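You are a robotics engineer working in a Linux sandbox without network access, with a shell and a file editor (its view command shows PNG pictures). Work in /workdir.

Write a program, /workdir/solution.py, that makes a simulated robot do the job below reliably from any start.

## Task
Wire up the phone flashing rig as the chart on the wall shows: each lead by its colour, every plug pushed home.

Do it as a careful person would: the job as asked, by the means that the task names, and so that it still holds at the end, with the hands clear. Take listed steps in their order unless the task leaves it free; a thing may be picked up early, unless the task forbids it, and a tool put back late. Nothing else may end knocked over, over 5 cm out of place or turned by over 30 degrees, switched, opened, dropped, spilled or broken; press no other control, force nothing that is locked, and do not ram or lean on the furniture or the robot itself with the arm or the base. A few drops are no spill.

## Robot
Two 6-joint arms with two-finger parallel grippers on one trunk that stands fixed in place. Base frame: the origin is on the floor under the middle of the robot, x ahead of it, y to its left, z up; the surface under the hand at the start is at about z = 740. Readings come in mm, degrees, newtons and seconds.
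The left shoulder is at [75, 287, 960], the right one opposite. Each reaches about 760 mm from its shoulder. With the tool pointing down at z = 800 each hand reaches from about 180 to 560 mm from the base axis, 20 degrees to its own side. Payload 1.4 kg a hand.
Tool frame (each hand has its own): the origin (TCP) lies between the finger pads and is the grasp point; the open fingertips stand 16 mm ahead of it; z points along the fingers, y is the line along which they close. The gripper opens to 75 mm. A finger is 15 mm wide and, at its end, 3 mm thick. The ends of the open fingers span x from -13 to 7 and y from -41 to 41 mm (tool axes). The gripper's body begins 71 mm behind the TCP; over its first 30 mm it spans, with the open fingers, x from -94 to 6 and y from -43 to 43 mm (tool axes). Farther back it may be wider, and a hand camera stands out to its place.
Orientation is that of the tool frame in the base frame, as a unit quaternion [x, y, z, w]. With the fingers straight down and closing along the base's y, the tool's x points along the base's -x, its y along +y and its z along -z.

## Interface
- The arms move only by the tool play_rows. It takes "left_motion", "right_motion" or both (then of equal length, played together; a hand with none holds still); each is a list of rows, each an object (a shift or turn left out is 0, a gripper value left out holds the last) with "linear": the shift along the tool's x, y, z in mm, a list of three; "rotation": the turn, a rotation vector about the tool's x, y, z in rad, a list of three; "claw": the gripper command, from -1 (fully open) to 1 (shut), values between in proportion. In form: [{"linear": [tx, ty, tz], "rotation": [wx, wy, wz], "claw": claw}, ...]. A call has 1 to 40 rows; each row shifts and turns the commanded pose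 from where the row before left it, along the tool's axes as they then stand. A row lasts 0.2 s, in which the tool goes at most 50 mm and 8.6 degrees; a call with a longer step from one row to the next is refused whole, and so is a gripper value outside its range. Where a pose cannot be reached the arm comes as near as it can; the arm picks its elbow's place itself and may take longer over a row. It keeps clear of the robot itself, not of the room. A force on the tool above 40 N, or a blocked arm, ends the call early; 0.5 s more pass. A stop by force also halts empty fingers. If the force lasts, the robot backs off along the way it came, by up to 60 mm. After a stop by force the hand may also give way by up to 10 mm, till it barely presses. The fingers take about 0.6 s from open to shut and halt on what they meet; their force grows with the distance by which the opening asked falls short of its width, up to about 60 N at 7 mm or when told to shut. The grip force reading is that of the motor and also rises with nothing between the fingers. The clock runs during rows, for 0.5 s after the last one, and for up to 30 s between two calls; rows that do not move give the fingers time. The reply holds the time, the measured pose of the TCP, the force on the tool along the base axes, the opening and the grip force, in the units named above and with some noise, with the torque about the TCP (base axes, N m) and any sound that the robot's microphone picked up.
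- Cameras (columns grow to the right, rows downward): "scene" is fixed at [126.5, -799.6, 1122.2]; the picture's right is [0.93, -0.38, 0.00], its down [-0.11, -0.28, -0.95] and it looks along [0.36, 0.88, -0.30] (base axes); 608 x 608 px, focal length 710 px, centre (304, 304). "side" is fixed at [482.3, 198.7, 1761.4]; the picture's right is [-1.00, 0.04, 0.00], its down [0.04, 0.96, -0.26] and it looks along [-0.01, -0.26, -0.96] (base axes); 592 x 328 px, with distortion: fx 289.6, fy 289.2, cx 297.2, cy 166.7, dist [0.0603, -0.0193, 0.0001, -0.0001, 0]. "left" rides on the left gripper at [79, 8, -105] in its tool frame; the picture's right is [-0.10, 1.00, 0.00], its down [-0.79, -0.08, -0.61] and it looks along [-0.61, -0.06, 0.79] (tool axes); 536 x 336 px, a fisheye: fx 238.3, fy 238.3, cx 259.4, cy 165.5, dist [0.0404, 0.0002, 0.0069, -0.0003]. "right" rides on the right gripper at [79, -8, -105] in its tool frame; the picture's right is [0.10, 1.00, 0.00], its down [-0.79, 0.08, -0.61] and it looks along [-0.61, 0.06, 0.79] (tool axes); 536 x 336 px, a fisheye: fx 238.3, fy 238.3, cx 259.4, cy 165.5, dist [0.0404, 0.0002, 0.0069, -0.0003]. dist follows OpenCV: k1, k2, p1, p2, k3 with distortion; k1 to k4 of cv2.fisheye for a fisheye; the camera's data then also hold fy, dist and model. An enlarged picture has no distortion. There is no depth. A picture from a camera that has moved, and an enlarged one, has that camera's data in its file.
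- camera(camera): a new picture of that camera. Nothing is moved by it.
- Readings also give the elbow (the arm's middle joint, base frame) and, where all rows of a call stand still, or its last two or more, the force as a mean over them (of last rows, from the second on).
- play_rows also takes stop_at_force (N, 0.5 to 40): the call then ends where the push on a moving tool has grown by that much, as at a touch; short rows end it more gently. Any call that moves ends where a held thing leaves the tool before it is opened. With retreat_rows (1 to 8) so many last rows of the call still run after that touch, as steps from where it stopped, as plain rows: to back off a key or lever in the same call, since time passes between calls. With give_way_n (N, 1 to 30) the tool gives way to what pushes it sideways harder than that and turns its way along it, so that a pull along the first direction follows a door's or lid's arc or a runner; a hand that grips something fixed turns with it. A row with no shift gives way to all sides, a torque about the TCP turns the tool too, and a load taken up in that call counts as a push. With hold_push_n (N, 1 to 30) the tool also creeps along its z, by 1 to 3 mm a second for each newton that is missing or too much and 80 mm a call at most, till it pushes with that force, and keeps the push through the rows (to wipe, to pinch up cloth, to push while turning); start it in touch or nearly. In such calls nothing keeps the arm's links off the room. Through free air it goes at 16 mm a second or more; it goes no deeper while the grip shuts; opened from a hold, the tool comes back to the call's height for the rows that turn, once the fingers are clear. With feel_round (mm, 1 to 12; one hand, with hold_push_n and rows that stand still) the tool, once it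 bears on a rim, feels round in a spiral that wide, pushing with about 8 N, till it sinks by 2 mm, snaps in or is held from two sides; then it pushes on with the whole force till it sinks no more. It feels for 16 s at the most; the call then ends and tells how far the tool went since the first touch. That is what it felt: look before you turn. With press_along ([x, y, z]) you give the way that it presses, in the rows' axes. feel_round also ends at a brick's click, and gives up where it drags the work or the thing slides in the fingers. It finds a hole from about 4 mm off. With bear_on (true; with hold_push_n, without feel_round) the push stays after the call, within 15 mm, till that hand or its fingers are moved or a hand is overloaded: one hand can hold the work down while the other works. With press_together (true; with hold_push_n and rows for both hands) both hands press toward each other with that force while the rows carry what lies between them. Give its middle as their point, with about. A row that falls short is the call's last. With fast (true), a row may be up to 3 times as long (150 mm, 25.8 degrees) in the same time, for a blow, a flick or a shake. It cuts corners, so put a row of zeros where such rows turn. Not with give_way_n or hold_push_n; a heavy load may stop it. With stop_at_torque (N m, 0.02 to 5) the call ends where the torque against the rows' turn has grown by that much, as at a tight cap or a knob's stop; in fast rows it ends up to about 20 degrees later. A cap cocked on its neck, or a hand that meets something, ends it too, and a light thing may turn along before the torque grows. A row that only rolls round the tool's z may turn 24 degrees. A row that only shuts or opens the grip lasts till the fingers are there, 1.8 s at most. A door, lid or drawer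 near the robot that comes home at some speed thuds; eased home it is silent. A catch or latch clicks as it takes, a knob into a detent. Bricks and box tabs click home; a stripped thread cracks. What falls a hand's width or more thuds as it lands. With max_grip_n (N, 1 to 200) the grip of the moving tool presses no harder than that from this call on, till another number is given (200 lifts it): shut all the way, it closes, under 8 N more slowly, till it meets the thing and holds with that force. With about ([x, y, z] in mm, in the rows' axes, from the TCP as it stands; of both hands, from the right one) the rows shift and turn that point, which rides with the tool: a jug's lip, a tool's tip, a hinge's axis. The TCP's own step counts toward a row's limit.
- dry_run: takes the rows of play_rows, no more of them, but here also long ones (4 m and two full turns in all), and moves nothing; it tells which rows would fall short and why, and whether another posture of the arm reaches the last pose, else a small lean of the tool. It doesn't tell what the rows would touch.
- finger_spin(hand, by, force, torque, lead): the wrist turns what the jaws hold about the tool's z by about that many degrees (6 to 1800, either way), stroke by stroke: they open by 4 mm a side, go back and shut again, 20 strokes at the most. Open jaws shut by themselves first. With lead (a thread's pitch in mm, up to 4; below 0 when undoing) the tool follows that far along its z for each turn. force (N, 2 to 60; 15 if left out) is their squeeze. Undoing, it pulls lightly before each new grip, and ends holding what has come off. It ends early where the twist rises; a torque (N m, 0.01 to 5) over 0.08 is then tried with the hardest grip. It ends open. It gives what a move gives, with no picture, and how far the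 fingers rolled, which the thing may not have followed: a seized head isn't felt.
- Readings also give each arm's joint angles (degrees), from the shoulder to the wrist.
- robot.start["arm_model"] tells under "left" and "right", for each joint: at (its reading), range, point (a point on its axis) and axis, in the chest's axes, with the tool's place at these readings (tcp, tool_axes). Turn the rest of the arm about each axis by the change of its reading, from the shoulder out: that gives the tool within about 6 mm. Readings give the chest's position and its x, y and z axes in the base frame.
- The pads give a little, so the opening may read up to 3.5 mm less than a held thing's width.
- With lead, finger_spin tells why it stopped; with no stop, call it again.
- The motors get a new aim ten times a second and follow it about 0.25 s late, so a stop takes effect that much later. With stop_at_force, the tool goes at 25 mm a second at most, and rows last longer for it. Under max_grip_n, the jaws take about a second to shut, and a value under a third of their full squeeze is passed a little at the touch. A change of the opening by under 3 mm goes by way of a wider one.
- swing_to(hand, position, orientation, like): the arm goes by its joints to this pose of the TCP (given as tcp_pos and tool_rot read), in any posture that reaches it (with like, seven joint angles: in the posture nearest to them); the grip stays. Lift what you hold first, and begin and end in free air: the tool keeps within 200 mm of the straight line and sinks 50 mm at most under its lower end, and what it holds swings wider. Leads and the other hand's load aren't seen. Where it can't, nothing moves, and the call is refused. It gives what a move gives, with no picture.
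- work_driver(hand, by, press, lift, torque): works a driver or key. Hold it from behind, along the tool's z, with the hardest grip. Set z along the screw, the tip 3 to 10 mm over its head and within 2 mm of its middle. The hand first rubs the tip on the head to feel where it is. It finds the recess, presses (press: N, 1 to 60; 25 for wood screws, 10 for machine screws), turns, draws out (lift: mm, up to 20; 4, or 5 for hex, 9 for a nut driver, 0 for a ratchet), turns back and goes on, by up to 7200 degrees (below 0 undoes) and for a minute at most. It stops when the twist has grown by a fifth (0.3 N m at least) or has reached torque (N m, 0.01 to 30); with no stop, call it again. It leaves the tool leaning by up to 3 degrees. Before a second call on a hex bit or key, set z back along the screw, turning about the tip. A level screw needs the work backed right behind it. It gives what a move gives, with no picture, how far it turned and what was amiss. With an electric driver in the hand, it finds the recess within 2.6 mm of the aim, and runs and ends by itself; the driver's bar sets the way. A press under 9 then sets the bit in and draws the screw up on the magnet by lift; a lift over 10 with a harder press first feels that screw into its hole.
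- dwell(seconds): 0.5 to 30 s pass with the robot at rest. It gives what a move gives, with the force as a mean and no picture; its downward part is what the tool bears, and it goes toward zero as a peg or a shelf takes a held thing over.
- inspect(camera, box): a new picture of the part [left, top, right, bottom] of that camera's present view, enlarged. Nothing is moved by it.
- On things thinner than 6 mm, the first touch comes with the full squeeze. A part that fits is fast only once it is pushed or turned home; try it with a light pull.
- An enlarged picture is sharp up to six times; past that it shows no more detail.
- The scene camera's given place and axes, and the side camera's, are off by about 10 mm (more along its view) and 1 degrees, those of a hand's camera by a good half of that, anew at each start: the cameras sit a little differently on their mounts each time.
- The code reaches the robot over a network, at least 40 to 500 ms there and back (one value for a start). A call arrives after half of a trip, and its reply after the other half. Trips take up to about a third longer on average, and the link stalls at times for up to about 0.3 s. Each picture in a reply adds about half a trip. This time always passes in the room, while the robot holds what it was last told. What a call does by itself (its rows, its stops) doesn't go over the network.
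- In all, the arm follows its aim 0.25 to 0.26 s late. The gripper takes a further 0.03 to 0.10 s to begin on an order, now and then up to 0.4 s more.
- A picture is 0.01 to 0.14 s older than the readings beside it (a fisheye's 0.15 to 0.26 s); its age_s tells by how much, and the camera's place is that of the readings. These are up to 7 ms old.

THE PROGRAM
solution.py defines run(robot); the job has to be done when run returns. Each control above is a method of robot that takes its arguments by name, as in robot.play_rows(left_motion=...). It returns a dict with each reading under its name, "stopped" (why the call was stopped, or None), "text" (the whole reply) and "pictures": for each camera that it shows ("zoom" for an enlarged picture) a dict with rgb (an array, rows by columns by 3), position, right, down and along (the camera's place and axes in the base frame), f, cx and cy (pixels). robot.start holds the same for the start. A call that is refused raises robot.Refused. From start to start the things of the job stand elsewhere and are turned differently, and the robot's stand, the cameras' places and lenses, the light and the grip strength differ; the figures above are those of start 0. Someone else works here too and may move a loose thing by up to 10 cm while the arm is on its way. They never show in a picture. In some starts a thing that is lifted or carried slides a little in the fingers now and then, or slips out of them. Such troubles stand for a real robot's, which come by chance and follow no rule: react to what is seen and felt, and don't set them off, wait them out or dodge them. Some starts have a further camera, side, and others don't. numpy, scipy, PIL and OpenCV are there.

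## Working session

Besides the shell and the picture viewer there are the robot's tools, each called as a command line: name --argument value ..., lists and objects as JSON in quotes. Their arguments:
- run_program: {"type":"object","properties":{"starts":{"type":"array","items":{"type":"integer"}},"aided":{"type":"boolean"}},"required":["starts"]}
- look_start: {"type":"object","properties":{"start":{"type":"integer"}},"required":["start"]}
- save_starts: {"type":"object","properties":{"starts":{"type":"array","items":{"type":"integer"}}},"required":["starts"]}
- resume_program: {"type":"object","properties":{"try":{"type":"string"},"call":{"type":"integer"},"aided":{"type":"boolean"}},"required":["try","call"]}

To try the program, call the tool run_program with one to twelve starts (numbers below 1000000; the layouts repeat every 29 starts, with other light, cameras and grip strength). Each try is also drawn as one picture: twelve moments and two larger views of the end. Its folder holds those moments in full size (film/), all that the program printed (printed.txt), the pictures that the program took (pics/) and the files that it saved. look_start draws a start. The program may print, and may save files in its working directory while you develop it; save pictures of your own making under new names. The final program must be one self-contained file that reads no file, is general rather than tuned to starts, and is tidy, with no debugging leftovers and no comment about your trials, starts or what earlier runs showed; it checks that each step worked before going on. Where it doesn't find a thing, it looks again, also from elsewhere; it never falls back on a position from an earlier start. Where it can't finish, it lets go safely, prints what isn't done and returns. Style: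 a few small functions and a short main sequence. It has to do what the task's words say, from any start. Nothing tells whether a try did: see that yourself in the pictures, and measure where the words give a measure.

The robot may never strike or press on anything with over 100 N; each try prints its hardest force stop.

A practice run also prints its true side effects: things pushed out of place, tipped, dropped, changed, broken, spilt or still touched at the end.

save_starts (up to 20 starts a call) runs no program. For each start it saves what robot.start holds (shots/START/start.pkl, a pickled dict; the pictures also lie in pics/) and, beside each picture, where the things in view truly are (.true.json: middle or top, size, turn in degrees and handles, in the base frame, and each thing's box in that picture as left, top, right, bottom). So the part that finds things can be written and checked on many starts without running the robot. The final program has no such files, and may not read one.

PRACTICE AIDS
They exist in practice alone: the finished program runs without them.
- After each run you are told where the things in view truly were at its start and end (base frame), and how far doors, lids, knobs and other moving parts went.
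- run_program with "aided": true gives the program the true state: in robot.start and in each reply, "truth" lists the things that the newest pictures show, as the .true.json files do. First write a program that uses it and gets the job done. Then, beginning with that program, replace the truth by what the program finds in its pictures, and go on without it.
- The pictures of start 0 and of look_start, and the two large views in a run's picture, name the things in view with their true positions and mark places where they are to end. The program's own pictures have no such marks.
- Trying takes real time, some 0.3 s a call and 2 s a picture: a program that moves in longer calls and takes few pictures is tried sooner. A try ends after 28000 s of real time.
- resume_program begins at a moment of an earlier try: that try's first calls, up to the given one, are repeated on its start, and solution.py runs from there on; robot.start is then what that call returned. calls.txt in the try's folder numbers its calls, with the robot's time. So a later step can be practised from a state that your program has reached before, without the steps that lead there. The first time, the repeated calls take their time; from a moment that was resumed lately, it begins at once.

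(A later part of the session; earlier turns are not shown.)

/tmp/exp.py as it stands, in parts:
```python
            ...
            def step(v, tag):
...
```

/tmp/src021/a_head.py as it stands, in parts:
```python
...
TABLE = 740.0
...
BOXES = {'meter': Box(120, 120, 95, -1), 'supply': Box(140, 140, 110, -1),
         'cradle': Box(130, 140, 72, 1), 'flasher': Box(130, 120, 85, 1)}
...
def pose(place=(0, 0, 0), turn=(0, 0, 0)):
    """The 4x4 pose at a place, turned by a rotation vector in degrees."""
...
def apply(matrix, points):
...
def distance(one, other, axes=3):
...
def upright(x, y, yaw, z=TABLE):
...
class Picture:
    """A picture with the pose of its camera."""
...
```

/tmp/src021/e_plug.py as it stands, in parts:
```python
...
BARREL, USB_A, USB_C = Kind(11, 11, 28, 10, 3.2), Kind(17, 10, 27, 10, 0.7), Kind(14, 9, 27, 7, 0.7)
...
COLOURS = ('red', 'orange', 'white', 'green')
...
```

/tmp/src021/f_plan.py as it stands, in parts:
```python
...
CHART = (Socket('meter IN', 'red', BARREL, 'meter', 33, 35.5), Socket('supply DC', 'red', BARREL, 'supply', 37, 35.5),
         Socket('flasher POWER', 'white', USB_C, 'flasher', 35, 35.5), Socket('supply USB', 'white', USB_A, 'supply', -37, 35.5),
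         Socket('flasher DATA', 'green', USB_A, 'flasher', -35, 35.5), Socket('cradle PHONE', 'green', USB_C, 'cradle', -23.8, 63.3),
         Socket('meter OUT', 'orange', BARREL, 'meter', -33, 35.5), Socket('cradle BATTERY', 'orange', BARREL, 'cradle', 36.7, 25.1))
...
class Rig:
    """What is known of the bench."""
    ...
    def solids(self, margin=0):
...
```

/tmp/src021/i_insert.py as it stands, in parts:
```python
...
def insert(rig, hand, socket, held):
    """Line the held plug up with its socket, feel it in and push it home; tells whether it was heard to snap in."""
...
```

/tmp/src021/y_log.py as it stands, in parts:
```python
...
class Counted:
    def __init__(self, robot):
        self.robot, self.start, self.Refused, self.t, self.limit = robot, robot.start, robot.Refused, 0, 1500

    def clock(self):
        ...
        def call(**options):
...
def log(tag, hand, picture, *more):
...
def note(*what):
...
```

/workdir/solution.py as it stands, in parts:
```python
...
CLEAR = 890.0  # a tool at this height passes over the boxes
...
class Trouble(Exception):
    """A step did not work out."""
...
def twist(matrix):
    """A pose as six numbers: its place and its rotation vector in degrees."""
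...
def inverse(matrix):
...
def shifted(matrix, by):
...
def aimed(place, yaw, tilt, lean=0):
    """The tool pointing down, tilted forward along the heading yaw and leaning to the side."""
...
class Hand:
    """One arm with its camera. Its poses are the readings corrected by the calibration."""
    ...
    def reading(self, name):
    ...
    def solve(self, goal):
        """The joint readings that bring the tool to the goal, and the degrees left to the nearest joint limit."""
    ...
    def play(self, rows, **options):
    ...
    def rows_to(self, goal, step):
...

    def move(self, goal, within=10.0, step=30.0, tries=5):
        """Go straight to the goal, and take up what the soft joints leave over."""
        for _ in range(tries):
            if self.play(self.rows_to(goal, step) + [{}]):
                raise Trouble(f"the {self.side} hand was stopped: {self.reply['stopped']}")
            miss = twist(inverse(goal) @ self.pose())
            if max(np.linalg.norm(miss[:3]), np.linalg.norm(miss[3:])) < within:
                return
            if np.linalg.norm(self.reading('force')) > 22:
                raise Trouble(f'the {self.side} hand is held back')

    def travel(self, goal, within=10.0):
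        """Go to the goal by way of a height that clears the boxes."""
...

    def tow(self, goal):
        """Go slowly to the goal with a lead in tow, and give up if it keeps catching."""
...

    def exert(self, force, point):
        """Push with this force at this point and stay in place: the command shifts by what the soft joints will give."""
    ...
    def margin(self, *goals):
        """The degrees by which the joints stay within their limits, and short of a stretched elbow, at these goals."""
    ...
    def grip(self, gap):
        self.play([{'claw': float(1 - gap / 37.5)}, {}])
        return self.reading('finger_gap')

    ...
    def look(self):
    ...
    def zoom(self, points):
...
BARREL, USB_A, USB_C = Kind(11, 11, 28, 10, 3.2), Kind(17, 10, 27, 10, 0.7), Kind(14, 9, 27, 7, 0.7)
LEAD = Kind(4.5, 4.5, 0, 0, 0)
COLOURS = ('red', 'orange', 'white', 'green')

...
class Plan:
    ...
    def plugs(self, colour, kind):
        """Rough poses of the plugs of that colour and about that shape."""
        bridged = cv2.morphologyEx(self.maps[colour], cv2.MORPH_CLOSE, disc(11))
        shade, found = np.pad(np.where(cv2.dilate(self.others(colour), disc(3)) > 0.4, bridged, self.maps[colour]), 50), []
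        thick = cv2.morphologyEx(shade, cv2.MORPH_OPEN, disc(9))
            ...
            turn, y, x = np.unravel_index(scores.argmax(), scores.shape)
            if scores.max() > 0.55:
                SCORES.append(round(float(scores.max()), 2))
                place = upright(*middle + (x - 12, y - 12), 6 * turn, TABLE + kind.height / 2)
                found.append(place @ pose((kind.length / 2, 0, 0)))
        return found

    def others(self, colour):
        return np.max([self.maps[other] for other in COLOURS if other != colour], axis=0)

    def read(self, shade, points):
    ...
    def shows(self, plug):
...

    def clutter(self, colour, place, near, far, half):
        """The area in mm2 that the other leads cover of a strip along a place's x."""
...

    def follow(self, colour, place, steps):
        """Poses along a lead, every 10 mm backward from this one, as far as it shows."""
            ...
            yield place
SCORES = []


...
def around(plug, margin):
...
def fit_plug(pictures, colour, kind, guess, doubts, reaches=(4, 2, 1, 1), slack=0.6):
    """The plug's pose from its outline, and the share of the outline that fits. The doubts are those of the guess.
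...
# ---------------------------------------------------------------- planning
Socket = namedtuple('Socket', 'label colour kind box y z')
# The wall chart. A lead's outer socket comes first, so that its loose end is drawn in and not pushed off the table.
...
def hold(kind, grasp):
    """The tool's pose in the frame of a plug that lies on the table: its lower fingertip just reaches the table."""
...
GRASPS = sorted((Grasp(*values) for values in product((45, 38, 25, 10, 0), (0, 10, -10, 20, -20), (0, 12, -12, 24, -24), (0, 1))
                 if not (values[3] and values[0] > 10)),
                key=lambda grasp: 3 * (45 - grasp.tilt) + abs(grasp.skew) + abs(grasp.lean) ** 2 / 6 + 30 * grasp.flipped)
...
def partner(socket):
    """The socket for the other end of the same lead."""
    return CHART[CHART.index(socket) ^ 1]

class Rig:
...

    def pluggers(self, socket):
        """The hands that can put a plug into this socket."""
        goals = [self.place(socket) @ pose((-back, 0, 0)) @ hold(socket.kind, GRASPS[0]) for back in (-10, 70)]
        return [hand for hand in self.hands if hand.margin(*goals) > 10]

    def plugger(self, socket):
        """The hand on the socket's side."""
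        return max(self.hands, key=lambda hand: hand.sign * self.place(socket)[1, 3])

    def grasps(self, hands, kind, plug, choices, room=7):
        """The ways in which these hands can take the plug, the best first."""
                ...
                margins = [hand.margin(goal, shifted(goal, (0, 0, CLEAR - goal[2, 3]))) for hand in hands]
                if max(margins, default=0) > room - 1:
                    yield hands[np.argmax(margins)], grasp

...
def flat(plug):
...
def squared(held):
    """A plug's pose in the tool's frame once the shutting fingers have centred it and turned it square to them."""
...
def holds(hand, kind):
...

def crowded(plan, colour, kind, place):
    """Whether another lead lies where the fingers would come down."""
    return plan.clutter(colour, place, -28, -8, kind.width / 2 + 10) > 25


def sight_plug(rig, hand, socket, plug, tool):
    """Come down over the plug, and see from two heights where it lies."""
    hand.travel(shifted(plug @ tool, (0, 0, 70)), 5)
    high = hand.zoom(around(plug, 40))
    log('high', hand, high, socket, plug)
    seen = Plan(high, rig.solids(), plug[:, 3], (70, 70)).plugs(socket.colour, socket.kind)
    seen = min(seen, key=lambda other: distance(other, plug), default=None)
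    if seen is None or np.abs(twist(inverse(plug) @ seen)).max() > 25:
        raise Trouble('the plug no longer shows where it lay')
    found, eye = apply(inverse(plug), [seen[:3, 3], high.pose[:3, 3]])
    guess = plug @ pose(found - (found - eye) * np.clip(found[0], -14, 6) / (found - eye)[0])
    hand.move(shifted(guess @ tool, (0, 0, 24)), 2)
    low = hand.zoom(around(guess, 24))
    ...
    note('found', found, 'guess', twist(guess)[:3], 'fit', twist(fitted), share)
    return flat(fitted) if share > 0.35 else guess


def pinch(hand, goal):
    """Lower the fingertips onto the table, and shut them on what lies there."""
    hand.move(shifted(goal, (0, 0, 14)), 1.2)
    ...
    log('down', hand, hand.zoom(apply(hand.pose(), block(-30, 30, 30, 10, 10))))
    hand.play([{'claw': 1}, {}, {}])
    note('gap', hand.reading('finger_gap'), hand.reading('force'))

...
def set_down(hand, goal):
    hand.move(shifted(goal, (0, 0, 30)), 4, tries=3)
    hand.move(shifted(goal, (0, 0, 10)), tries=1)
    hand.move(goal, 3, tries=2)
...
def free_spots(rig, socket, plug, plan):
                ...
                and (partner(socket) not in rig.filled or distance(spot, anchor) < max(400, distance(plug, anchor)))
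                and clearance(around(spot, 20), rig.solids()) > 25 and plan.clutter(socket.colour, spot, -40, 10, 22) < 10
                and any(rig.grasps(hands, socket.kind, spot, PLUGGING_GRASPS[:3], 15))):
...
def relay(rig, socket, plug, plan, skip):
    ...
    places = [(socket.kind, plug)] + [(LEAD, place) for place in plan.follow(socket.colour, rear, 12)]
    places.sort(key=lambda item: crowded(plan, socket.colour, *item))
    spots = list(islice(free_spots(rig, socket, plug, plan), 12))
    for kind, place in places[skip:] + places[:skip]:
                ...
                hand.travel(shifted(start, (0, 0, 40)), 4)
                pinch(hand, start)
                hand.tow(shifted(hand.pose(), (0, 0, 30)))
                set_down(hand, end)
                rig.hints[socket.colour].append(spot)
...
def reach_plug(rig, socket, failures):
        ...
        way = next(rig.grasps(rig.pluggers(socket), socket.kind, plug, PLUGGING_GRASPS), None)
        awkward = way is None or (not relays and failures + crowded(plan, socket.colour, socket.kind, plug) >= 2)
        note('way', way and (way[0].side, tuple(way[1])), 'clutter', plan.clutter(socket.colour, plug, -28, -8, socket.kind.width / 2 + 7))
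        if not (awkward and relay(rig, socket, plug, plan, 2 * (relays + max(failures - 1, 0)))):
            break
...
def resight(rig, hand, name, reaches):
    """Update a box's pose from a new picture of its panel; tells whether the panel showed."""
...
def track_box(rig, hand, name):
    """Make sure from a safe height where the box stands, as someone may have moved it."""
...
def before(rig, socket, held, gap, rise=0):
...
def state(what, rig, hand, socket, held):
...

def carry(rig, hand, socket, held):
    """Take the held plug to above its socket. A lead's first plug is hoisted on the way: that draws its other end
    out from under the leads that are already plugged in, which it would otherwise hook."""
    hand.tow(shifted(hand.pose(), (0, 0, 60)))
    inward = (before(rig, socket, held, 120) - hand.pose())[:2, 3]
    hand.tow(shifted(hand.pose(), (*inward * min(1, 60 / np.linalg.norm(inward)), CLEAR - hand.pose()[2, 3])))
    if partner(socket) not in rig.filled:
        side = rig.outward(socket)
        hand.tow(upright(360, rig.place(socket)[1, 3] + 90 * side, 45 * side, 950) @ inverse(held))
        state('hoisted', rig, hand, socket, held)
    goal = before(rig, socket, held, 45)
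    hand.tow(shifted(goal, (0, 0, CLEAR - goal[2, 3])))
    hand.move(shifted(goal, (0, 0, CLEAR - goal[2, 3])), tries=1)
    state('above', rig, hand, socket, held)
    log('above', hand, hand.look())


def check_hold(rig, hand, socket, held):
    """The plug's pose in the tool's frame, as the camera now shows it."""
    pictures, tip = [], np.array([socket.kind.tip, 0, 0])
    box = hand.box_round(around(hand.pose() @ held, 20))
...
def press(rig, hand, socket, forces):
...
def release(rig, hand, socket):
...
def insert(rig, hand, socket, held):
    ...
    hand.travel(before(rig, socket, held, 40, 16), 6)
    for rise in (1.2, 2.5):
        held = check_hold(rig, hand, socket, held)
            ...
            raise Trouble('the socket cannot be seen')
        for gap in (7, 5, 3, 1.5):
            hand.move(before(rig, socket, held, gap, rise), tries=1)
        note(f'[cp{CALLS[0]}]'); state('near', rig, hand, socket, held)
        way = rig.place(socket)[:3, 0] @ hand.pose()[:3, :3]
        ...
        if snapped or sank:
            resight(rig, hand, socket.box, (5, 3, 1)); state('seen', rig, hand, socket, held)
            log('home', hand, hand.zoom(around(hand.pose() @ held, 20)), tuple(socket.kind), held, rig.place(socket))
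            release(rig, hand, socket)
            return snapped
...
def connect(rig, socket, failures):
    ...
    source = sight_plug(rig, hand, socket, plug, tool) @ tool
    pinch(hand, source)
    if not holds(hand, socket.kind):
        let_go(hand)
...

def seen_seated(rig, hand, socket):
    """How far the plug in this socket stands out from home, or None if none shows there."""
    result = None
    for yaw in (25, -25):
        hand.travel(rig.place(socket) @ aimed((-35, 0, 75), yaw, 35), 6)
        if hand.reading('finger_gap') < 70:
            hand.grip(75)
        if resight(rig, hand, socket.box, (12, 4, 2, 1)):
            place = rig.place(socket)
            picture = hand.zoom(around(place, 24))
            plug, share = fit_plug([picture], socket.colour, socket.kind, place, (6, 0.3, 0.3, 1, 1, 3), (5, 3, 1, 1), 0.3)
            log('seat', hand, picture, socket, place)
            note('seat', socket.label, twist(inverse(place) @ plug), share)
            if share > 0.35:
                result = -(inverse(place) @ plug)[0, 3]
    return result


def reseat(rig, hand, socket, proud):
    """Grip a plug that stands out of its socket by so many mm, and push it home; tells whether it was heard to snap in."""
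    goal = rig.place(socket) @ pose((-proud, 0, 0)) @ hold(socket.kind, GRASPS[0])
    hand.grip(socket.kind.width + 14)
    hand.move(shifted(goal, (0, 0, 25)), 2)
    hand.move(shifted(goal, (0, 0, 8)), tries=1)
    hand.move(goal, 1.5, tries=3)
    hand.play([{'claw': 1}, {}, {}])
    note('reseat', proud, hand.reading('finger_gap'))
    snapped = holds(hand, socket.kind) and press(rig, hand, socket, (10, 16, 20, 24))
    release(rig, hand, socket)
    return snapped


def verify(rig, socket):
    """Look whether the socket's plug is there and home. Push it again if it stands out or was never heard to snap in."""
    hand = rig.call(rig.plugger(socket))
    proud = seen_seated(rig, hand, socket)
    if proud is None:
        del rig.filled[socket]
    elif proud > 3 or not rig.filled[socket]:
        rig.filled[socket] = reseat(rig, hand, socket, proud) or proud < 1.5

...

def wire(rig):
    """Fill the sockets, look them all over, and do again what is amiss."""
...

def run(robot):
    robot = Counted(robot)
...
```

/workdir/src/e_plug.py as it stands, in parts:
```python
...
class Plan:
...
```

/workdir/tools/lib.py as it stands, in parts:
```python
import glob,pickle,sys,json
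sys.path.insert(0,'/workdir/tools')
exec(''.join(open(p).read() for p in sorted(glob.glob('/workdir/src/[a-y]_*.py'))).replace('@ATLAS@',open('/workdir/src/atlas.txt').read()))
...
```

View /workdir/view/p.png

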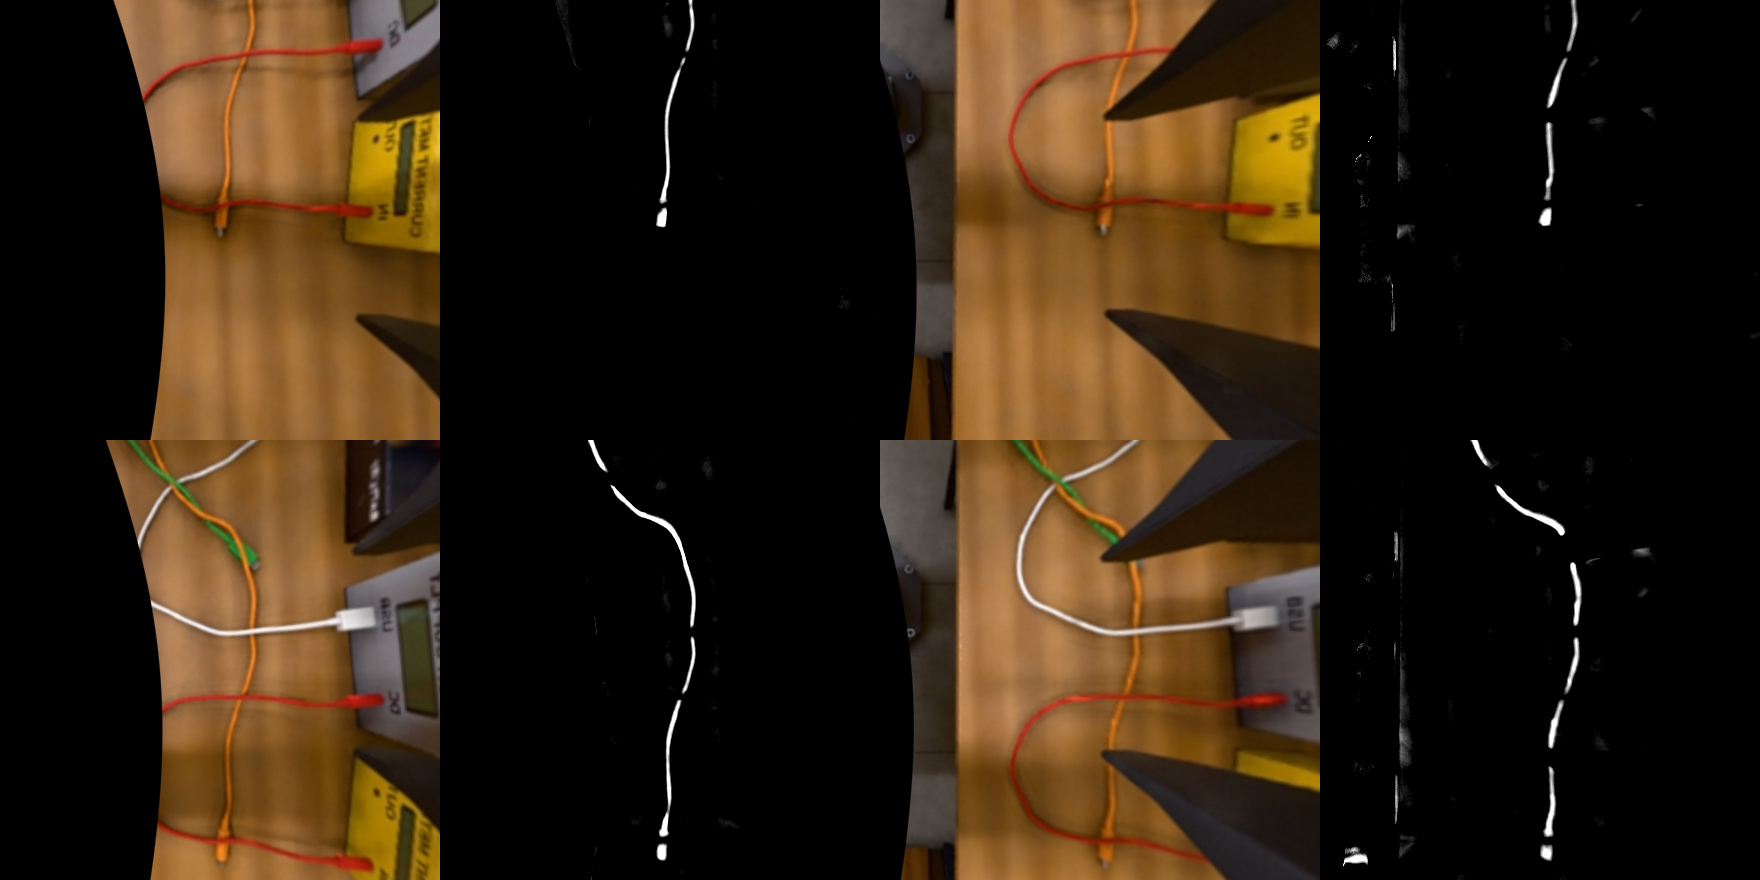

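```bash
cd /workdir && cat > /tmp/len.py <<'EOF'
import sys; sys.path.insert(0,'/workdir/tools')
from lib import *
def plugs2(self, colour, kind):
        bridged = cv2.morphologyEx(self.maps[colour], cv2.MORPH_CLOSE, disc(17))
        shade, found = np.pad(np.where(cv2.dilate(self.others(colour), disc(5)) > 0.4, bridged, self.maps[colour]), 50), []
        thick = cv2.morphologyEx(shade, cv2.MORPH_OPEN, disc(9))
        _, _, stats, middles = cv2.connectedComponentsWithStats(np.uint8(thick > 0.35))
        for (column, row),area in zip(np.int32(middles[1:]),stats[1:, cv2.CC_STAT_AREA]):
            if area<=70: continue
            window, middle = shade[row - 48:row + 49, column - 48:column + 49], self.corner + (column - 50, row - 50)
            slant = (middle - self.eye[:2]) / (self.eye[2] - self.LEVEL)
            scores = np.array([cv2.matchTemplate(window, stencil(kind, yaw, slant), cv2.TM_CCORR) for yaw in range(0, 360, 6)])
            turn, y, x = np.unravel_index(scores.argmax(), scores.shape)
            if scores.max() > 0.4:
                place = upright(*middle + (x - 12, y - 12), 6 * turn, TABLE + kind.height / 2)
                found.append((float(scores.max()),area,place @ pose((kind.length / 2, 0, 0))))
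        return found
ims=[];old=0;lost=0
for n in (26,3,4,0,7,20):
    L=load(f'021_{n}')['log']; boxes={k:true_box(n,k) for k in BOXES}; rig=Rig(None,boxes); rig.filled={}
    E=[(i,e) for i,e in enumerate(L) if e['tag']=='over']
    for i,e in (E[:34] if n==26 else E[:14]):
        p=Picture(e['data'],e['pose']); plan=Plan(p,rig.solids(6),(400,p.pose[1,3]),(220,220))
        for c in COLOURS:
            kind=BARREL if c in('red','orange') else USB_C
            A=[a for a in plan.plugs(c,kind) if a[0,3]>228]; B=[b for b in plugs2(plan,c,kind) if b[2][0,3]>228]; old+=len(A)
            lost+=sum(all(distance(a,b[2])>12 for b in B) for a in A)
            for s,area,b in B:
                if all(distance(a,b)>12 for a in A) and all(distance(b,rig.place(so),2)>45 for so in CHART):
                    im=np.pad(plan.rgb[...,::-1],((60,60),(60,60),(0,0))); u=np.int32(b[:2,3]-plan.corner+60); v=np.int32(apply(b,(-28,0,0))[:2]-plan.corner+60)
                    im=cv2.resize(im[v[1]-45:v[1]+45,v[0]-45:v[0]+45],None,fx=2,fy=2); cv2.arrowedLine(im,(90,90),tuple(90+2*(u-v)),(255,255,0),1)
                    cv2.putText(im,f'{n}/{i} {c[0]} {s:.2f} {area}',(2,14),0,.5,(255,255,255),1); ims.append(im)
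print(old,lost,len(ims)); tile(ims[:80],'/workdir/view/p.png',10,180)
EOF
time python3 /tmp/len.py
```

```text
194 1 60
real	2m26.406s
user	2m24.943s
sys	0m1.987s
```

View /workdir/view/p.png

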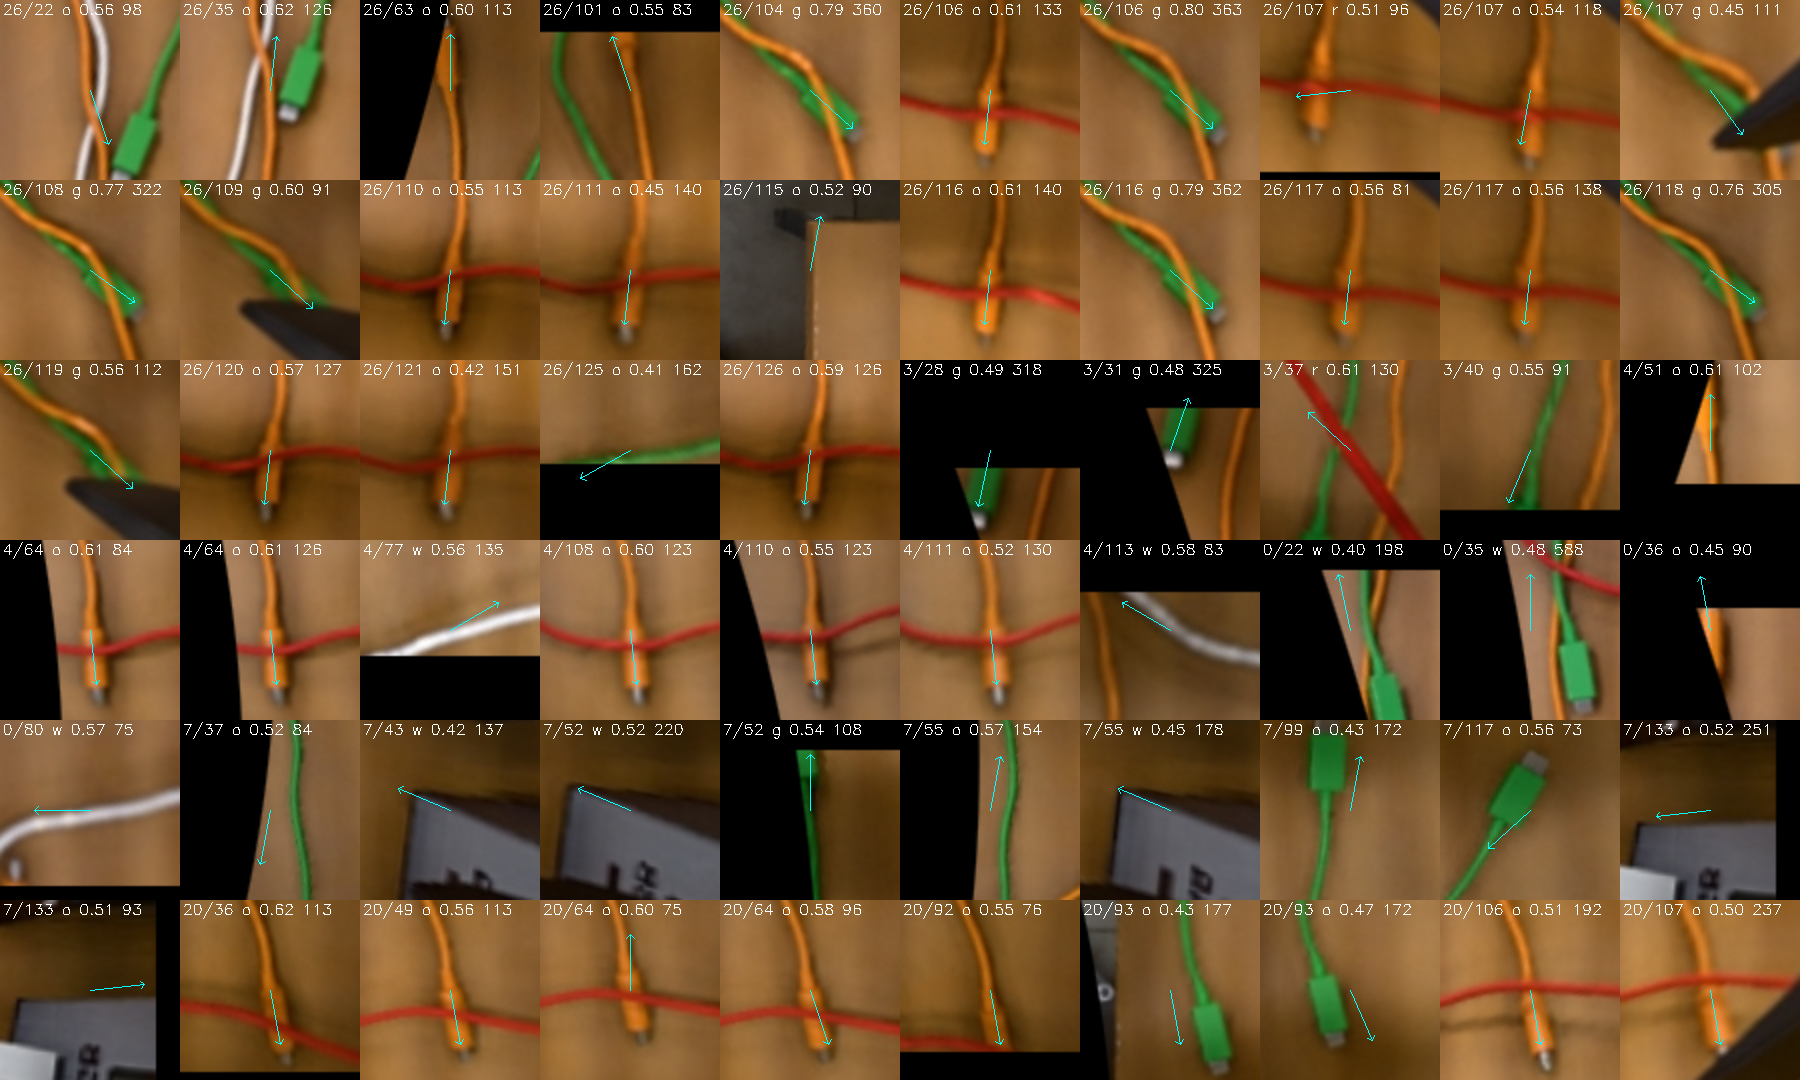

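```bash
cd /workdir && python3 - <<'EOF'
def edit(name,*pairs):
    p=f'/workdir/src/{name}.py'; s=open(p).read()
    for a,b in pairs:
        assert s.count(a)==1,(name,a,s.count(a))
        s=s.replace(a,b)
    open(p,'w').write(s)
def between(name,a,b):
    s=open(f'/workdir/src/{name}.py').read(); i=s.index(a); return s[i:s.index(b,i) if b else None]

edit('b_hand',
(between('b_hand','    def move(','    def travel('),'''    def move(self, goal, within=10.0, step=30.0, tries=5):
        """Go straight to the goal, and take up what the soft joints leave over. One stop may be the joints' own friction."""
        for _ in range(tries):
            if self.play(self.rows_to(goal, step) + [{}]) and self.play(self.rows_to(goal, step / 3) + [{}]):
                raise Trouble(f"the {self.side} hand was stopped: {self.reply['stopped']}")
            miss = twist(inverse(goal) @ self.pose())
            if max(np.linalg.norm(miss[:3]), np.linalg.norm(miss[3:])) < within:
                return
            if np.linalg.norm(self.reading('force')) > 22:
                raise Trouble(f'the {self.side} hand is held back')

'''),
(between('b_hand','    def tow(','    def exert('),''))

edit('e_plug',
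("disc(11))","disc(17))"),("self.others(colour), disc(3))","self.others(colour), disc(5))"),("> 140]","> 70]"),
("""            if scores.max() > 0.55:
                SCORES.append(round(float(scores.max()), 2))
                place = upright(*middle + (x - 12, y - 12), 6 * turn, TABLE + kind.height / 2)
                found.append(place @ pose((kind.length / 2, 0, 0)))
""","""            plug = upright(*middle + (x - 12, y - 12), 6 * turn, TABLE + kind.height / 2) @ pose((kind.length / 2, 0, 0))
            if scores.max() > (0.5 if self.shows(plug) else 0.62) and all(distance(plug, other) > 15 for other in found):
                found.append(plug)
"""),
("SCORES = []\n",""),
(between('e_plug','    def clutter(','    def follow('),'''    def clutter(self, colours, place, near, far, half, height=0):
        """The area in mm2 that leads of these colours, at this height, cover of a strip along a place's x."""
        points = apply(place, list(product(np.arange(near, far), np.arange(-half, half), [0])))
        points += (points - self.eye) * height / (self.eye[2] - self.LEVEL - height)
        return sum(np.sum(self.read(self.maps[colour], points) > 0.5) for colour in colours)

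'''),
("COLOURS = ('red', 'orange', 'white', 'green')","COLOURS = {'red', 'orange', 'white', 'green'}"),
("for other in COLOURS if other != colour]","for other in COLOURS - {colour}]"))

edit('f_plan',
(between('f_plan','Socket = namedtuple','Solid = '),'''# The wall chart, in the order of work: a lead that is plugged in at both ends hangs over the table as a loop,
# so the plugs that would lie under a loop come before it. A socket's gap is what shows between it and a plug that is home.
Socket = namedtuple('Socket', 'label colour kind box y z gap')
CHART = (Socket('meter OUT', 'orange', BARREL, 'meter', -33, 35.5, 0.4),
         Socket('meter IN', 'red', BARREL, 'meter', 33, 35.5, 0.4),
         Socket('supply DC', 'red', BARREL, 'supply', 37, 35.5, 0.4),
         Socket('cradle BATTERY', 'orange', BARREL, 'cradle', 36.7, 25.5, 0.4),
         Socket('flasher POWER', 'white', USB_C, 'flasher', 35, 35.5, 1.2),
         Socket('flasher DATA', 'green', USB_A, 'flasher', -35, 35.5, 1.2),
         Socket('cradle PHONE', 'green', USB_C, 'cradle', -23.8, 63.3, 1.9),
         Socket('supply USB', 'white', USB_A, 'supply', -37, 35.5, 1.5))
HOISTS = {'flasher POWER': 1050, 'flasher DATA': 1105}  # heights that draw these leads' far ends clear of the loops
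'''),
("    return CHART[CHART.index(socket) ^ 1]","    return next(other for other in CHART if other.colour == socket.colour and other != socket)"),
(between('f_plan','    def pluggers(','    def grasps('),'''    def pluggers(self, socket):
        """The hands that can put a plug into this socket, the one on its side first."""
        goals = [self.place(socket) @ pose((-back, 0, 0)) @ hold(socket.kind, GRASPS[0]) for back in (-10, 70)]
        near, far = sorted(self.hands, key=lambda hand: -hand.sign * self.place(socket)[1, 3])
        return [near, far] if far.margin(*goals) > 15 else [near]

'''),
("hands[np.argmax(margins)], grasp","hands[np.argmax(np.minimum(margins, 20))], grasp"),
("if max(margins, default=0) > room - 1","if max(margins) > room - 1"))

edit('h_take',
(between('h_take','def crowded(','def sight_plug('),'''def crowded(plan, colour, kind, place):
    """Whether another lead lies where the fingers would come down."""
    return plan.clutter(COLOURS - {colour}, place, -28, -8, kind.width / 2 + 10) > 25


def overhung(rig, plan, colour, kind, place):
    """Whether a lead that is plugged in hangs where the fingers could catch it and drag its box."""
    colours = {socket.colour for socket in rig.filled} - {colour}
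    return any(plan.clutter(colours, place, -38, 0, kind.width / 2 + 8, height) > 25 for height in (0, 15, 30))


'''),
("return flat(fitted) if share > 0.35 else guess","return flat(fitted) if share > 0.35 else plug"),
('def pinch(hand, goal):\n    """Lower the fingertips onto the table, and shut them on what lies there."""','def pinch(hand, goal, gap):\n    """Lower the fingertips onto the table, and shut them toward this gap."""'),
("    hand.play([{'claw': 1}, {}, {}])\n    note('gap'","    hand.grip(gap)\n    note('gap'"),
("plan.clutter(socket.colour, spot, -40, 10, 22) < 10","plan.clutter(COLOURS - {socket.colour}, spot, -45, 10, 26, 15) < 10"),
("""    places.sort(key=lambda item: crowded(plan, socket.colour, *item))
""","""    places = [item for item in places if not overhung(rig, plan, socket.colour, *item)]
    places = [item for item in places if not crowded(plan, socket.colour, *item)] or places
"""),
("""                pinch(hand, start)
                hand.tow(shifted(hand.pose(), (0, 0, 30)))
""","""                pinch(hand, start, kind.width - 2.5)
                hand.move(shifted(hand.pose(), (0, 0, 20)), step=8, tries=1)
"""),
("    hand.move(shifted(goal, (0, 0, 30)), 4, tries=3)\n","    hand.move(shifted(goal, (0, 0, 22)), 4, 15, 3)\n"),
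("""        awkward = way is None or (not relays and failures + crowded(plan, socket.colour, socket.kind, plug) >= 2)
        note('way', way and (way[0].side, tuple(way[1])), 'clutter', plan.clutter(socket.colour, plug, -28, -8, socket.kind.width / 2 + 7))
""","""        awkward = (way is None or overhung(rig, plan, socket.colour, socket.kind, plug)
                   or not relays and failures + crowded(plan, socket.colour, socket.kind, plug) >= 2)
        note('way', way and (way[0].side, tuple(way[1])), 'clutter', plan.clutter(COLOURS - {socket.colour}, plug, -28, -8, socket.kind.width / 2 + 7), 'over', overhung(rig, plan, socket.colour, socket.kind, plug))
"""))

edit('i_insert',
(between('i_insert','def carry(','def check_hold('),'''def carry(rig, hand, socket, held):
    """Take the held plug to above its socket. It may be hoisted on the way: that draws the lead's other end
    out from under the leads that are already plugged in, which it would otherwise hook."""
    hand.move(shifted(hand.pose(), (0, 0, 60)), step=10, tries=1)
    state('lifted', rig, hand, socket, held)
    log('lifted', hand, hand.look())
    inward = (before(rig, socket, held, 120) - hand.pose())[:2, 3]
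    way = [shifted(hand.pose(), (*inward * min(1, 60 / np.linalg.norm(inward)), CLEAR - hand.pose()[2, 3]))]
    if socket.label in HOISTS and partner(socket) not in rig.filled:
        way.append(upright(360, rig.place(socket)[1, 3] - 90, -45, HOISTS[socket.label]) @ inverse(held))
    goal = before(rig, socket, held, 45)
    for place in way + [shifted(goal, (0, 0, CLEAR - goal[2, 3]))]:
        hand.move(place, step=12, tries=2)
        state('way', rig, hand, socket, held)
        if not holds(hand, socket.kind):
            raise Trouble('the plug slipped')
    log('above', hand, hand.look())


'''),
("for rise in (1.2, 2.5):","for rise in (0.9, 0.3):"),
("""        for gap in (7, 5, 3, 1.5):
            hand.move(before(rig, socket, held, gap, rise), tries=1)
""","""        for gap, tries in ((7, 1), (5, 1), (3, 1), (2, 3)):
            hand.move(before(rig, socket, held, gap, rise), 1.2, tries=tries)
"""),
("""            resight(rig, hand, socket.box, (5, 3, 1)); state('seen', rig, hand, socket, held)
            log('home', hand, hand.zoom(around(hand.pose() @ held, 20)), tuple(socket.kind), held, rig.place(socket))
""",""),
("    pinch(hand, source)\n","    pinch(hand, source, 0)\n"),
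(between('i_insert','def seen_seated(',None),'''def seen_seated(rig, hand, socket):
    """The pose of the plug in the socket's frame, as seen from two sides, or None if none shows there."""
    pictures = []
    for yaw in (25, -25, 0):
        if len(pictures) < 2:
            hand.travel(rig.place(socket) @ aimed((-35, 0, 75), yaw, 35), 6)
            if hand.reading('finger_gap') < 70:
                hand.grip(75)
            track_box(rig, hand, socket.box)
            if resight(rig, hand, socket.box, (2, 1)):
                picture = hand.zoom(around(rig.place(socket), 24))
                log('seat', hand, picture, socket, rig.place(socket))
                pictures.append(Picture(picture.data, inverse(rig.place(socket)) @ picture.pose))
    if not pictures:
        raise Trouble('the socket cannot be seen')
    plug, share = fit_plug(pictures, socket.colour, socket.kind, pose(), (12, 6, 6, 40, 20, 20), (8, 4, 2, 1, 1), 0.8)
    note('seat', socket.label, twist(plug), share, 'proud', -plug[0, 3] - socket.gap)
    return plug if share > 0.35 else None


def reseat(rig, hand, socket, proud):
    """Grip a plug that stands out of its socket by so many mm, and push it home."""
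    goal = rig.place(socket) @ pose((-proud - socket.gap, 0, 0)) @ hold(socket.kind, GRASPS[0])
    hand.grip(socket.kind.width + 14)
    hand.move(shifted(goal, (0, 0, 25)), 2)
    hand.move(shifted(goal, (0, 0, 8)), tries=1)
    hand.move(goal, 1.5, tries=3)
    hand.grip(0)
    note('reseat', proud, hand.reading('finger_gap'))
    if holds(hand, socket.kind):
        press(rig, hand, socket, (10, 16, 20, 24) if proud > 2.5 else (10, 16))
    release(rig, hand, socket)


def secure(rig, socket):
    """Look whether the socket's plug is there and home, and push it again if it stands out; tells whether it was left alone."""
    hand = rig.call(rig.pluggers(socket)[0])
    for pushes in range(3):
        plug = seen_seated(rig, hand, socket)
        if plug is None:
            del rig.filled[socket]
            return False
        proud = -plug[0, 3] - socket.gap
        rig.filled[socket] = proud < 0.8 + 0.4 * pushes
        if rig.filled[socket] or pushes == 2:
            return not pushes
        reseat(rig, hand, socket, proud)
'''))
edit('b_hand',("        self.play([{'claw': float(1 - gap / 37.5)}, {}])\n        return self.reading('finger_gap')","        self.play([{'claw': float(1 - gap / 37.5)}, {}, {}])"))
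edit('x_main',
(between('x_main','def wire(','def run('),'''def attempt(rig, step, socket, *more):
    """Do a step at a socket; if it goes wrong, let go and tell so."""
    note('=====', socket.label if step is connect else 'check ' + socket.label, rig.hands[0].robot.clock())
    try:
        step(rig, socket, *more)
        return True
    except Trouble as trouble:
        note('TROUBLE', trouble)
        free_hands(rig.hands)
        return False


def wire(rig):
    """Fill the sockets, look them all over, and do again what is amiss."""
    failures = dict.fromkeys(CHART, 0)
    for _ in range(3):
        for socket, _ in product(CHART, range(3)):
            if socket not in rig.filled and not attempt(rig, connect, socket, failures[socket]):
                failures[socket] += 1
        for socket in sorted(rig.filled, key=lambda socket: rig.place(socket)[1, 3]):
            attempt(rig, secure, socket)
        if all(map(rig.filled.get, CHART)):
            return


'''))
EOF
sed -i 's/self.limit = robot, robot.start, robot.Refused, 0, 1500/self.limit = robot, robot.start, robot.Refused, 0, 1400/' src/y_log.py
python3 tools/build.py && python3 -m pyflakes solution.py 2>/dev/null | head; cat tools/story.py
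cat > /tmp/chk.py <<'EOF'
import sys; sys.path.insert(0,'/workdir/tools')
from lib import *
class R: pass
for n in (3,26,7,12):
    r=R(); r.start=pickle.load(open(f'/workdir/shots/{n}/start.pkl','rb'))
    hands=Hand(r,'left'),Hand(r,'right'); rig=Rig(hands,{k:true_box(n,k) for k in BOXES})
    print(n,[(s.label[-3:],''.join(h.side[0] for h in rig.pluggers(s))) for s in CHART])
    for s in CHART[4:6]:
        held=squared(inverse(hold(s.kind,GRASPS[0]))); g=upright(360,rig.place(s)[1,3]-90,-45,HOISTS[s.label])@inverse(held)
        print('  ',g[:3,3],[round(float(h.margin(g))) for h in hands],hands[1].solve(g)[0])
for run,i in (('021_0',142),('021_0',185),('021_0',191),('021_1',121),('021_4',115),('021_7',154)):
    e=load(run)['log'][i]; plug=e['more'][1]; rig=Rig(None,{k:true_box(int(run[4:]),k) for k in BOXES})
    print(run,i,[twist(inverse(plug)@p) for p in Plan(Picture(e['data'],e['pose']),rig.solids(),plug[:,3],(70,70)).plugs('orange',BARREL)])
EOF
python3 /tmp/chk.py
```

```text
import sys,glob,re
for d in sorted(glob.glob(f'/workdir/runs/{sys.argv[1]}_*'),key=lambda d:int(d.split('start')[-1])):
    out=[]
    for l in open(d+'/notes.txt'):
        l=re.sub(r'\[(cp)?\d+( \w+)?\] ','',l)
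        if '=====' in l: out.append('| '+l.split(' t=')[0].split()[-1]+'@'+l.split(' t=')[1].split('.')[0])
        elif l.startswith('TROUBLE'): out.append('!'+l[8:].strip().replace('the ','').replace('fingers did not shut on plug as they should','gap')[:28])
        elif l.startswith('relay'): out.append('relay'+('B' if float(l.split()[2])>5 else 'L'))
        elif l.startswith('no relay'): out.append('norelay')
        elif l.startswith('felt'): out.append('s' if 'snap' in l else 'SANK' if 'sank' in l else 'F')
        elif l.startswith('press') and 'True' in l: out.append('s'+l.split()[1])
        elif l.startswith('tow'): out.append('t')
        elif l.startswith('reseat'): out.append('reseat')
        elif l.startswith('refound'): out.append('refound')
        elif l.startswith('HEARD') and 'snap' not in l: out.append(l.split(None,2)[2].strip().upper())
        elif l.startswith('STOP') and 'limit' in l: out.append('40N')
    print('##',d.split('start')[-1],' '.join(out))
3 [('OUT', 'lr'), (' IN', 'lr'), (' DC', 'lr'), ('ERY', 'rl'), ('WER', 'r'), ('ATA', 'r'), ('ONE', 'r'), ('USB', 'rl')]
   [ 340.9 -365.  1061.1] [-90, 33] [ -1.  -19.5 109.3  54.5 119.4  34.3]
   [ 340.9 -433.9 1115.6] [-90, 29] [-18.3 -14.8  94.1  58.9 108.5  19.5]
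26 [('OUT', 'l'), (' IN', 'l'), (' DC', 'l'), ('ERY', 'lr'), ('WER', 'rl'), ('ATA', 'r'), ('ONE', 'rl'), ('USB', 'l')]
   [ 340.9 -185.1 1061.1] [15, 4] [ 38.6   1.8  88.3  83.6 134.6  81. ]
   [ 340.9 -255.  1115.6] [-90, 4] [ 25.7  -5.4  82.9  84.3 131.9  63.7]
7 [('OUT', 'l'), (' IN', 'l'), (' DC', 'lr'), ('ERY', 'rl'), ('WER', 'r'), ('ATA', 'r'), ('ONE', 'r'), ('USB', 'rl')]
   [ 340.9 -348.8 1061.1] [-90, 31] [  3.2 -18.9 108.6  56.7 121.8  38.3]
   [ 340.9 -418.3 1115.6] [-90, 28] [-14.6 -15.5  94.4  60.2 111.   22.5]
12 [('OUT', 'l'), (' IN', 'l'), (' DC', 'lr'), ('ERY', 'rl'), ('WER', 'r'), ('ATA', 'r'), ('ONE', 'rl'), ('USB', 'lr')]
   [ 340.9 -293.2 1061.1] [-90, 23] [ 17.2 -14.5 104.2  65.3 128.7  53.3]
   [ 340.9 -363.  1115.6] [-90, 21] [ -0.5 -15.4  93.3  66.6 119.7  34.8]
021_0 142 [array([ 9. , -2.5,  0. ,  0. ,  0. ,  6.4])]
021_0 185 []
021_0 191 [array([ 5.4, -0.5,  0.3,  0. ,  0. , 31.9])]
021_1 121 []
021_4 115 [array([ 2.6,  3.8,  0.6,  0. ,  0. , -1. ])]
021_7 154 [array([ 2.7,  2.6, -0.3,  0. ,  0. , -0.4])]
```

```bash
cd /workdir && cat > tools/ed.py <<'EOF'
def edit(name,*pairs):
    p=f'/workdir/src/{name}.py'; s=open(p).read()
    for a,b in pairs:
        assert s.count(a)==1,(name,a,s.count(a))
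        s=s.replace(a,b)
    open(p,'w').write(s)
def between(name,a,b):
    s=open(f'/workdir/src/{name}.py').read(); i=s.index(a); return s[i:s.index(b,i) if b else None]
EOF
python3 - <<'EOF'
import sys; sys.path.insert(0,'/workdir/tools')
from ed import *
edit('i_insert',("- 90, -45, HOISTS","- 90, -20, HOISTS"))
edit('h_take',(between('h_take',"    seen = Plan(high","    hand.move(shifted(guess @ tool"),'''    seen = Plan(high, rig.solids(), plug[:, 3], (70, 70)).plugs(socket.colour, socket.kind)
    seen, guess, found = [other for other in seen if distance(other, plug) < 25], plug, None
    if seen:
        found, eye = apply(inverse(plug), [seen[0][:3, 3], high.pose[:3, 3]])
        guess = plug @ pose(found - (found - eye) * np.clip(found[0], -14, 6) / (found - eye)[0])
'''),
("    return flat(fitted) if share > 0.35 else plug","""    if share < 0.35 and not seen:
        raise Trouble('the plug no longer shows where it lay')
    return flat(fitted) if share >= 0.35 else plug"""))
s=open('/workdir/tools/story.py').read()
s=s.replace("        if '=====' in l: out.append(","        if '===== check' in l:\n            if not chk: out.append('| check@'+l.split(' t=')[1].split('.')[0])\n            chk=l.split(' t=')[0].split()[-1]\n        elif l.startswith('seat'):\n            if float(l.split()[-1])>.6 or float(l.split()[-3])<.6: out.append(f'{chk}:{l.split()[-1]}/{l.split()[-3]}')\n        elif '=====' in l: chk=None; out.append(")
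s=s.replace("    out=[]\n","    out=[]; chk=None\n")
s=s.replace("' '.join(out))","' '.join(out),'=>',open(d+'/printed.txt').read().strip().replace('All four leads are plugged in as the chart shows.','OK')[:150])")
open('/workdir/tools/story.py','w').write(s)
EOF
python3 tools/build.py && sed -i 's/upright(360,rig.place(s)\[1,3\]-90,-45/upright(360,rig.place(s)[1,3]-90,-20/' /tmp/chk.py && python3 /tmp/chk.py | head -12; grep -n "plugger(" solution.py; grep -n "\.tow(\|\.grip(" solution.py
```

```text
3 [('OUT', 'lr'), (' IN', 'lr'), (' DC', 'lr'), ('ERY', 'rl'), ('WER', 'r'), ('ATA', 'r'), ('ONE', 'r'), ('USB', 'rl')]
   [ 334.6 -374.9 1061.1] [-90, 41] [-13.2 -26.3 115.   46.6  94.8   4.8]
   [ 334.6 -443.8 1115.6] [-90, 32] [-30.6 -16.9  96.2  56.2  82.5  -7.5]
26 [('OUT', 'l'), (' IN', 'l'), (' DC', 'l'), ('ERY', 'lr'), ('WER', 'rl'), ('ATA', 'r'), ('ONE', 'rl'), ('USB', 'l')]
   [ 334.6 -195.  1061.1] [-90, 28] [ 34.8 -14.6 105.   59.6 125.3  45. ]
   [ 334.6 -264.8 1115.6] [-90, 23] [ 18.4 -19.2  96.3  64.8 116.1  29.3]
7 [('OUT', 'l'), (' IN', 'l'), (' DC', 'lr'), ('ERY', 'rl'), ('WER', 'r'), ('ATA', 'r'), ('ONE', 'r'), ('USB', 'rl')]
   [ 334.6 -358.7 1061.1] [-90, 41] [ -8.6 -26.9 115.2  47.2  98.    8.1]
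   [ 334.6 -428.2 1115.6] [-90, 32] [-27.  -18.5  97.3  56.4  85.   -5. ]
12 [('OUT', 'l'), (' IN', 'l'), (' DC', 'lr'), ('ERY', 'rl'), ('WER', 'r'), ('ATA', 'r'), ('ONE', 'rl'), ('USB', 'lr')]
   [ 334.6 -303.1 1061.1] [-90, 38] [  7.8 -26.2 114.3  50.5 109.3  20.5]
   [ 334.6 -372.8 1115.6] [-90, 30] [-12.6 -22.2  99.5  57.9  95.2   5.3]
789:        hand.grip(75)
892:    hand.grip(gap)
897:    hand.grip(min(75, hand.reading('finger_gap') + 14))
934:                rig.call(hand).grip(opening(kind, grasp) + 6)
1049:    hand.grip(socket.kind.width + 12)
1084:    rig.call(hand).grip(opening(socket.kind, grasp))
1109:                hand.grip(75)
1125:    hand.grip(socket.kind.width + 14)
1129:    hand.grip(0)
1156:        for step in (lambda: hand.grip(min(75, hand.reading('finger_gap') + 14)), lambda: rest(hand)):
```

```bash
cd /workdir && python3 - <<'EOF'
import sys; sys.path.insert(0,'/workdir/tools')
from ed import *
edit('f_plan',("""        goals = [self.place(socket) @ pose((-back, 0, 0)) @ hold(socket.kind, GRASPS[0]) for back in (-10, 70)]
""","""        places = [self.place(socket) @ pose((-back, 0, 0)) for back in (-10, 70)] + self.hoists(socket)
        goals = [place @ hold(socket.kind, GRASPS[0]) for place in places]
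"""),
("    def pluggers(self","""    def hoists(self, socket):
        \"\"\"Where the socket's plug is hoisted to on its way, if at all.\"\"\"
        wanted = socket.label in HOISTS and partner(socket) not in self.filled
        return [upright(360, self.place(socket)[1, 3] - 90, -20, HOISTS[socket.label])] if wanted else []

    def pluggers(self"""))
edit('i_insert',("""    if socket.label in HOISTS and partner(socket) not in rig.filled:
        way.append(upright(360, rig.place(socket)[1, 3] - 90, -20, HOISTS[socket.label]) @ inverse(held))
""","""    way += [place @ inverse(held) for place in rig.hoists(socket)]
"""))
EOF
python3 tools/build.py && python3 /tmp/chk.py | grep OUT
```

```text
3 [('OUT', 'lr'), (' IN', 'lr'), (' DC', 'lr'), ('ERY', 'rl'), ('WER', 'r'), ('ATA', 'r'), ('ONE', 'r'), ('USB', 'rl')]
26 [('OUT', 'l'), (' IN', 'l'), (' DC', 'l'), ('ERY', 'lr'), ('WER', 'r'), ('ATA', 'r'), ('ONE', 'rl'), ('USB', 'l')]
7 [('OUT', 'l'), (' IN', 'l'), (' DC', 'lr'), ('ERY', 'rl'), ('WER', 'r'), ('ATA', 'r'), ('ONE', 'r'), ('USB', 'rl')]
12 [('OUT', 'l'), (' IN', 'l'), (' DC', 'lr'), ('ERY', 'rl'), ('WER', 'r'), ('ATA', 'r'), ('ONE', 'rl'), ('USB', 'lr')]
```

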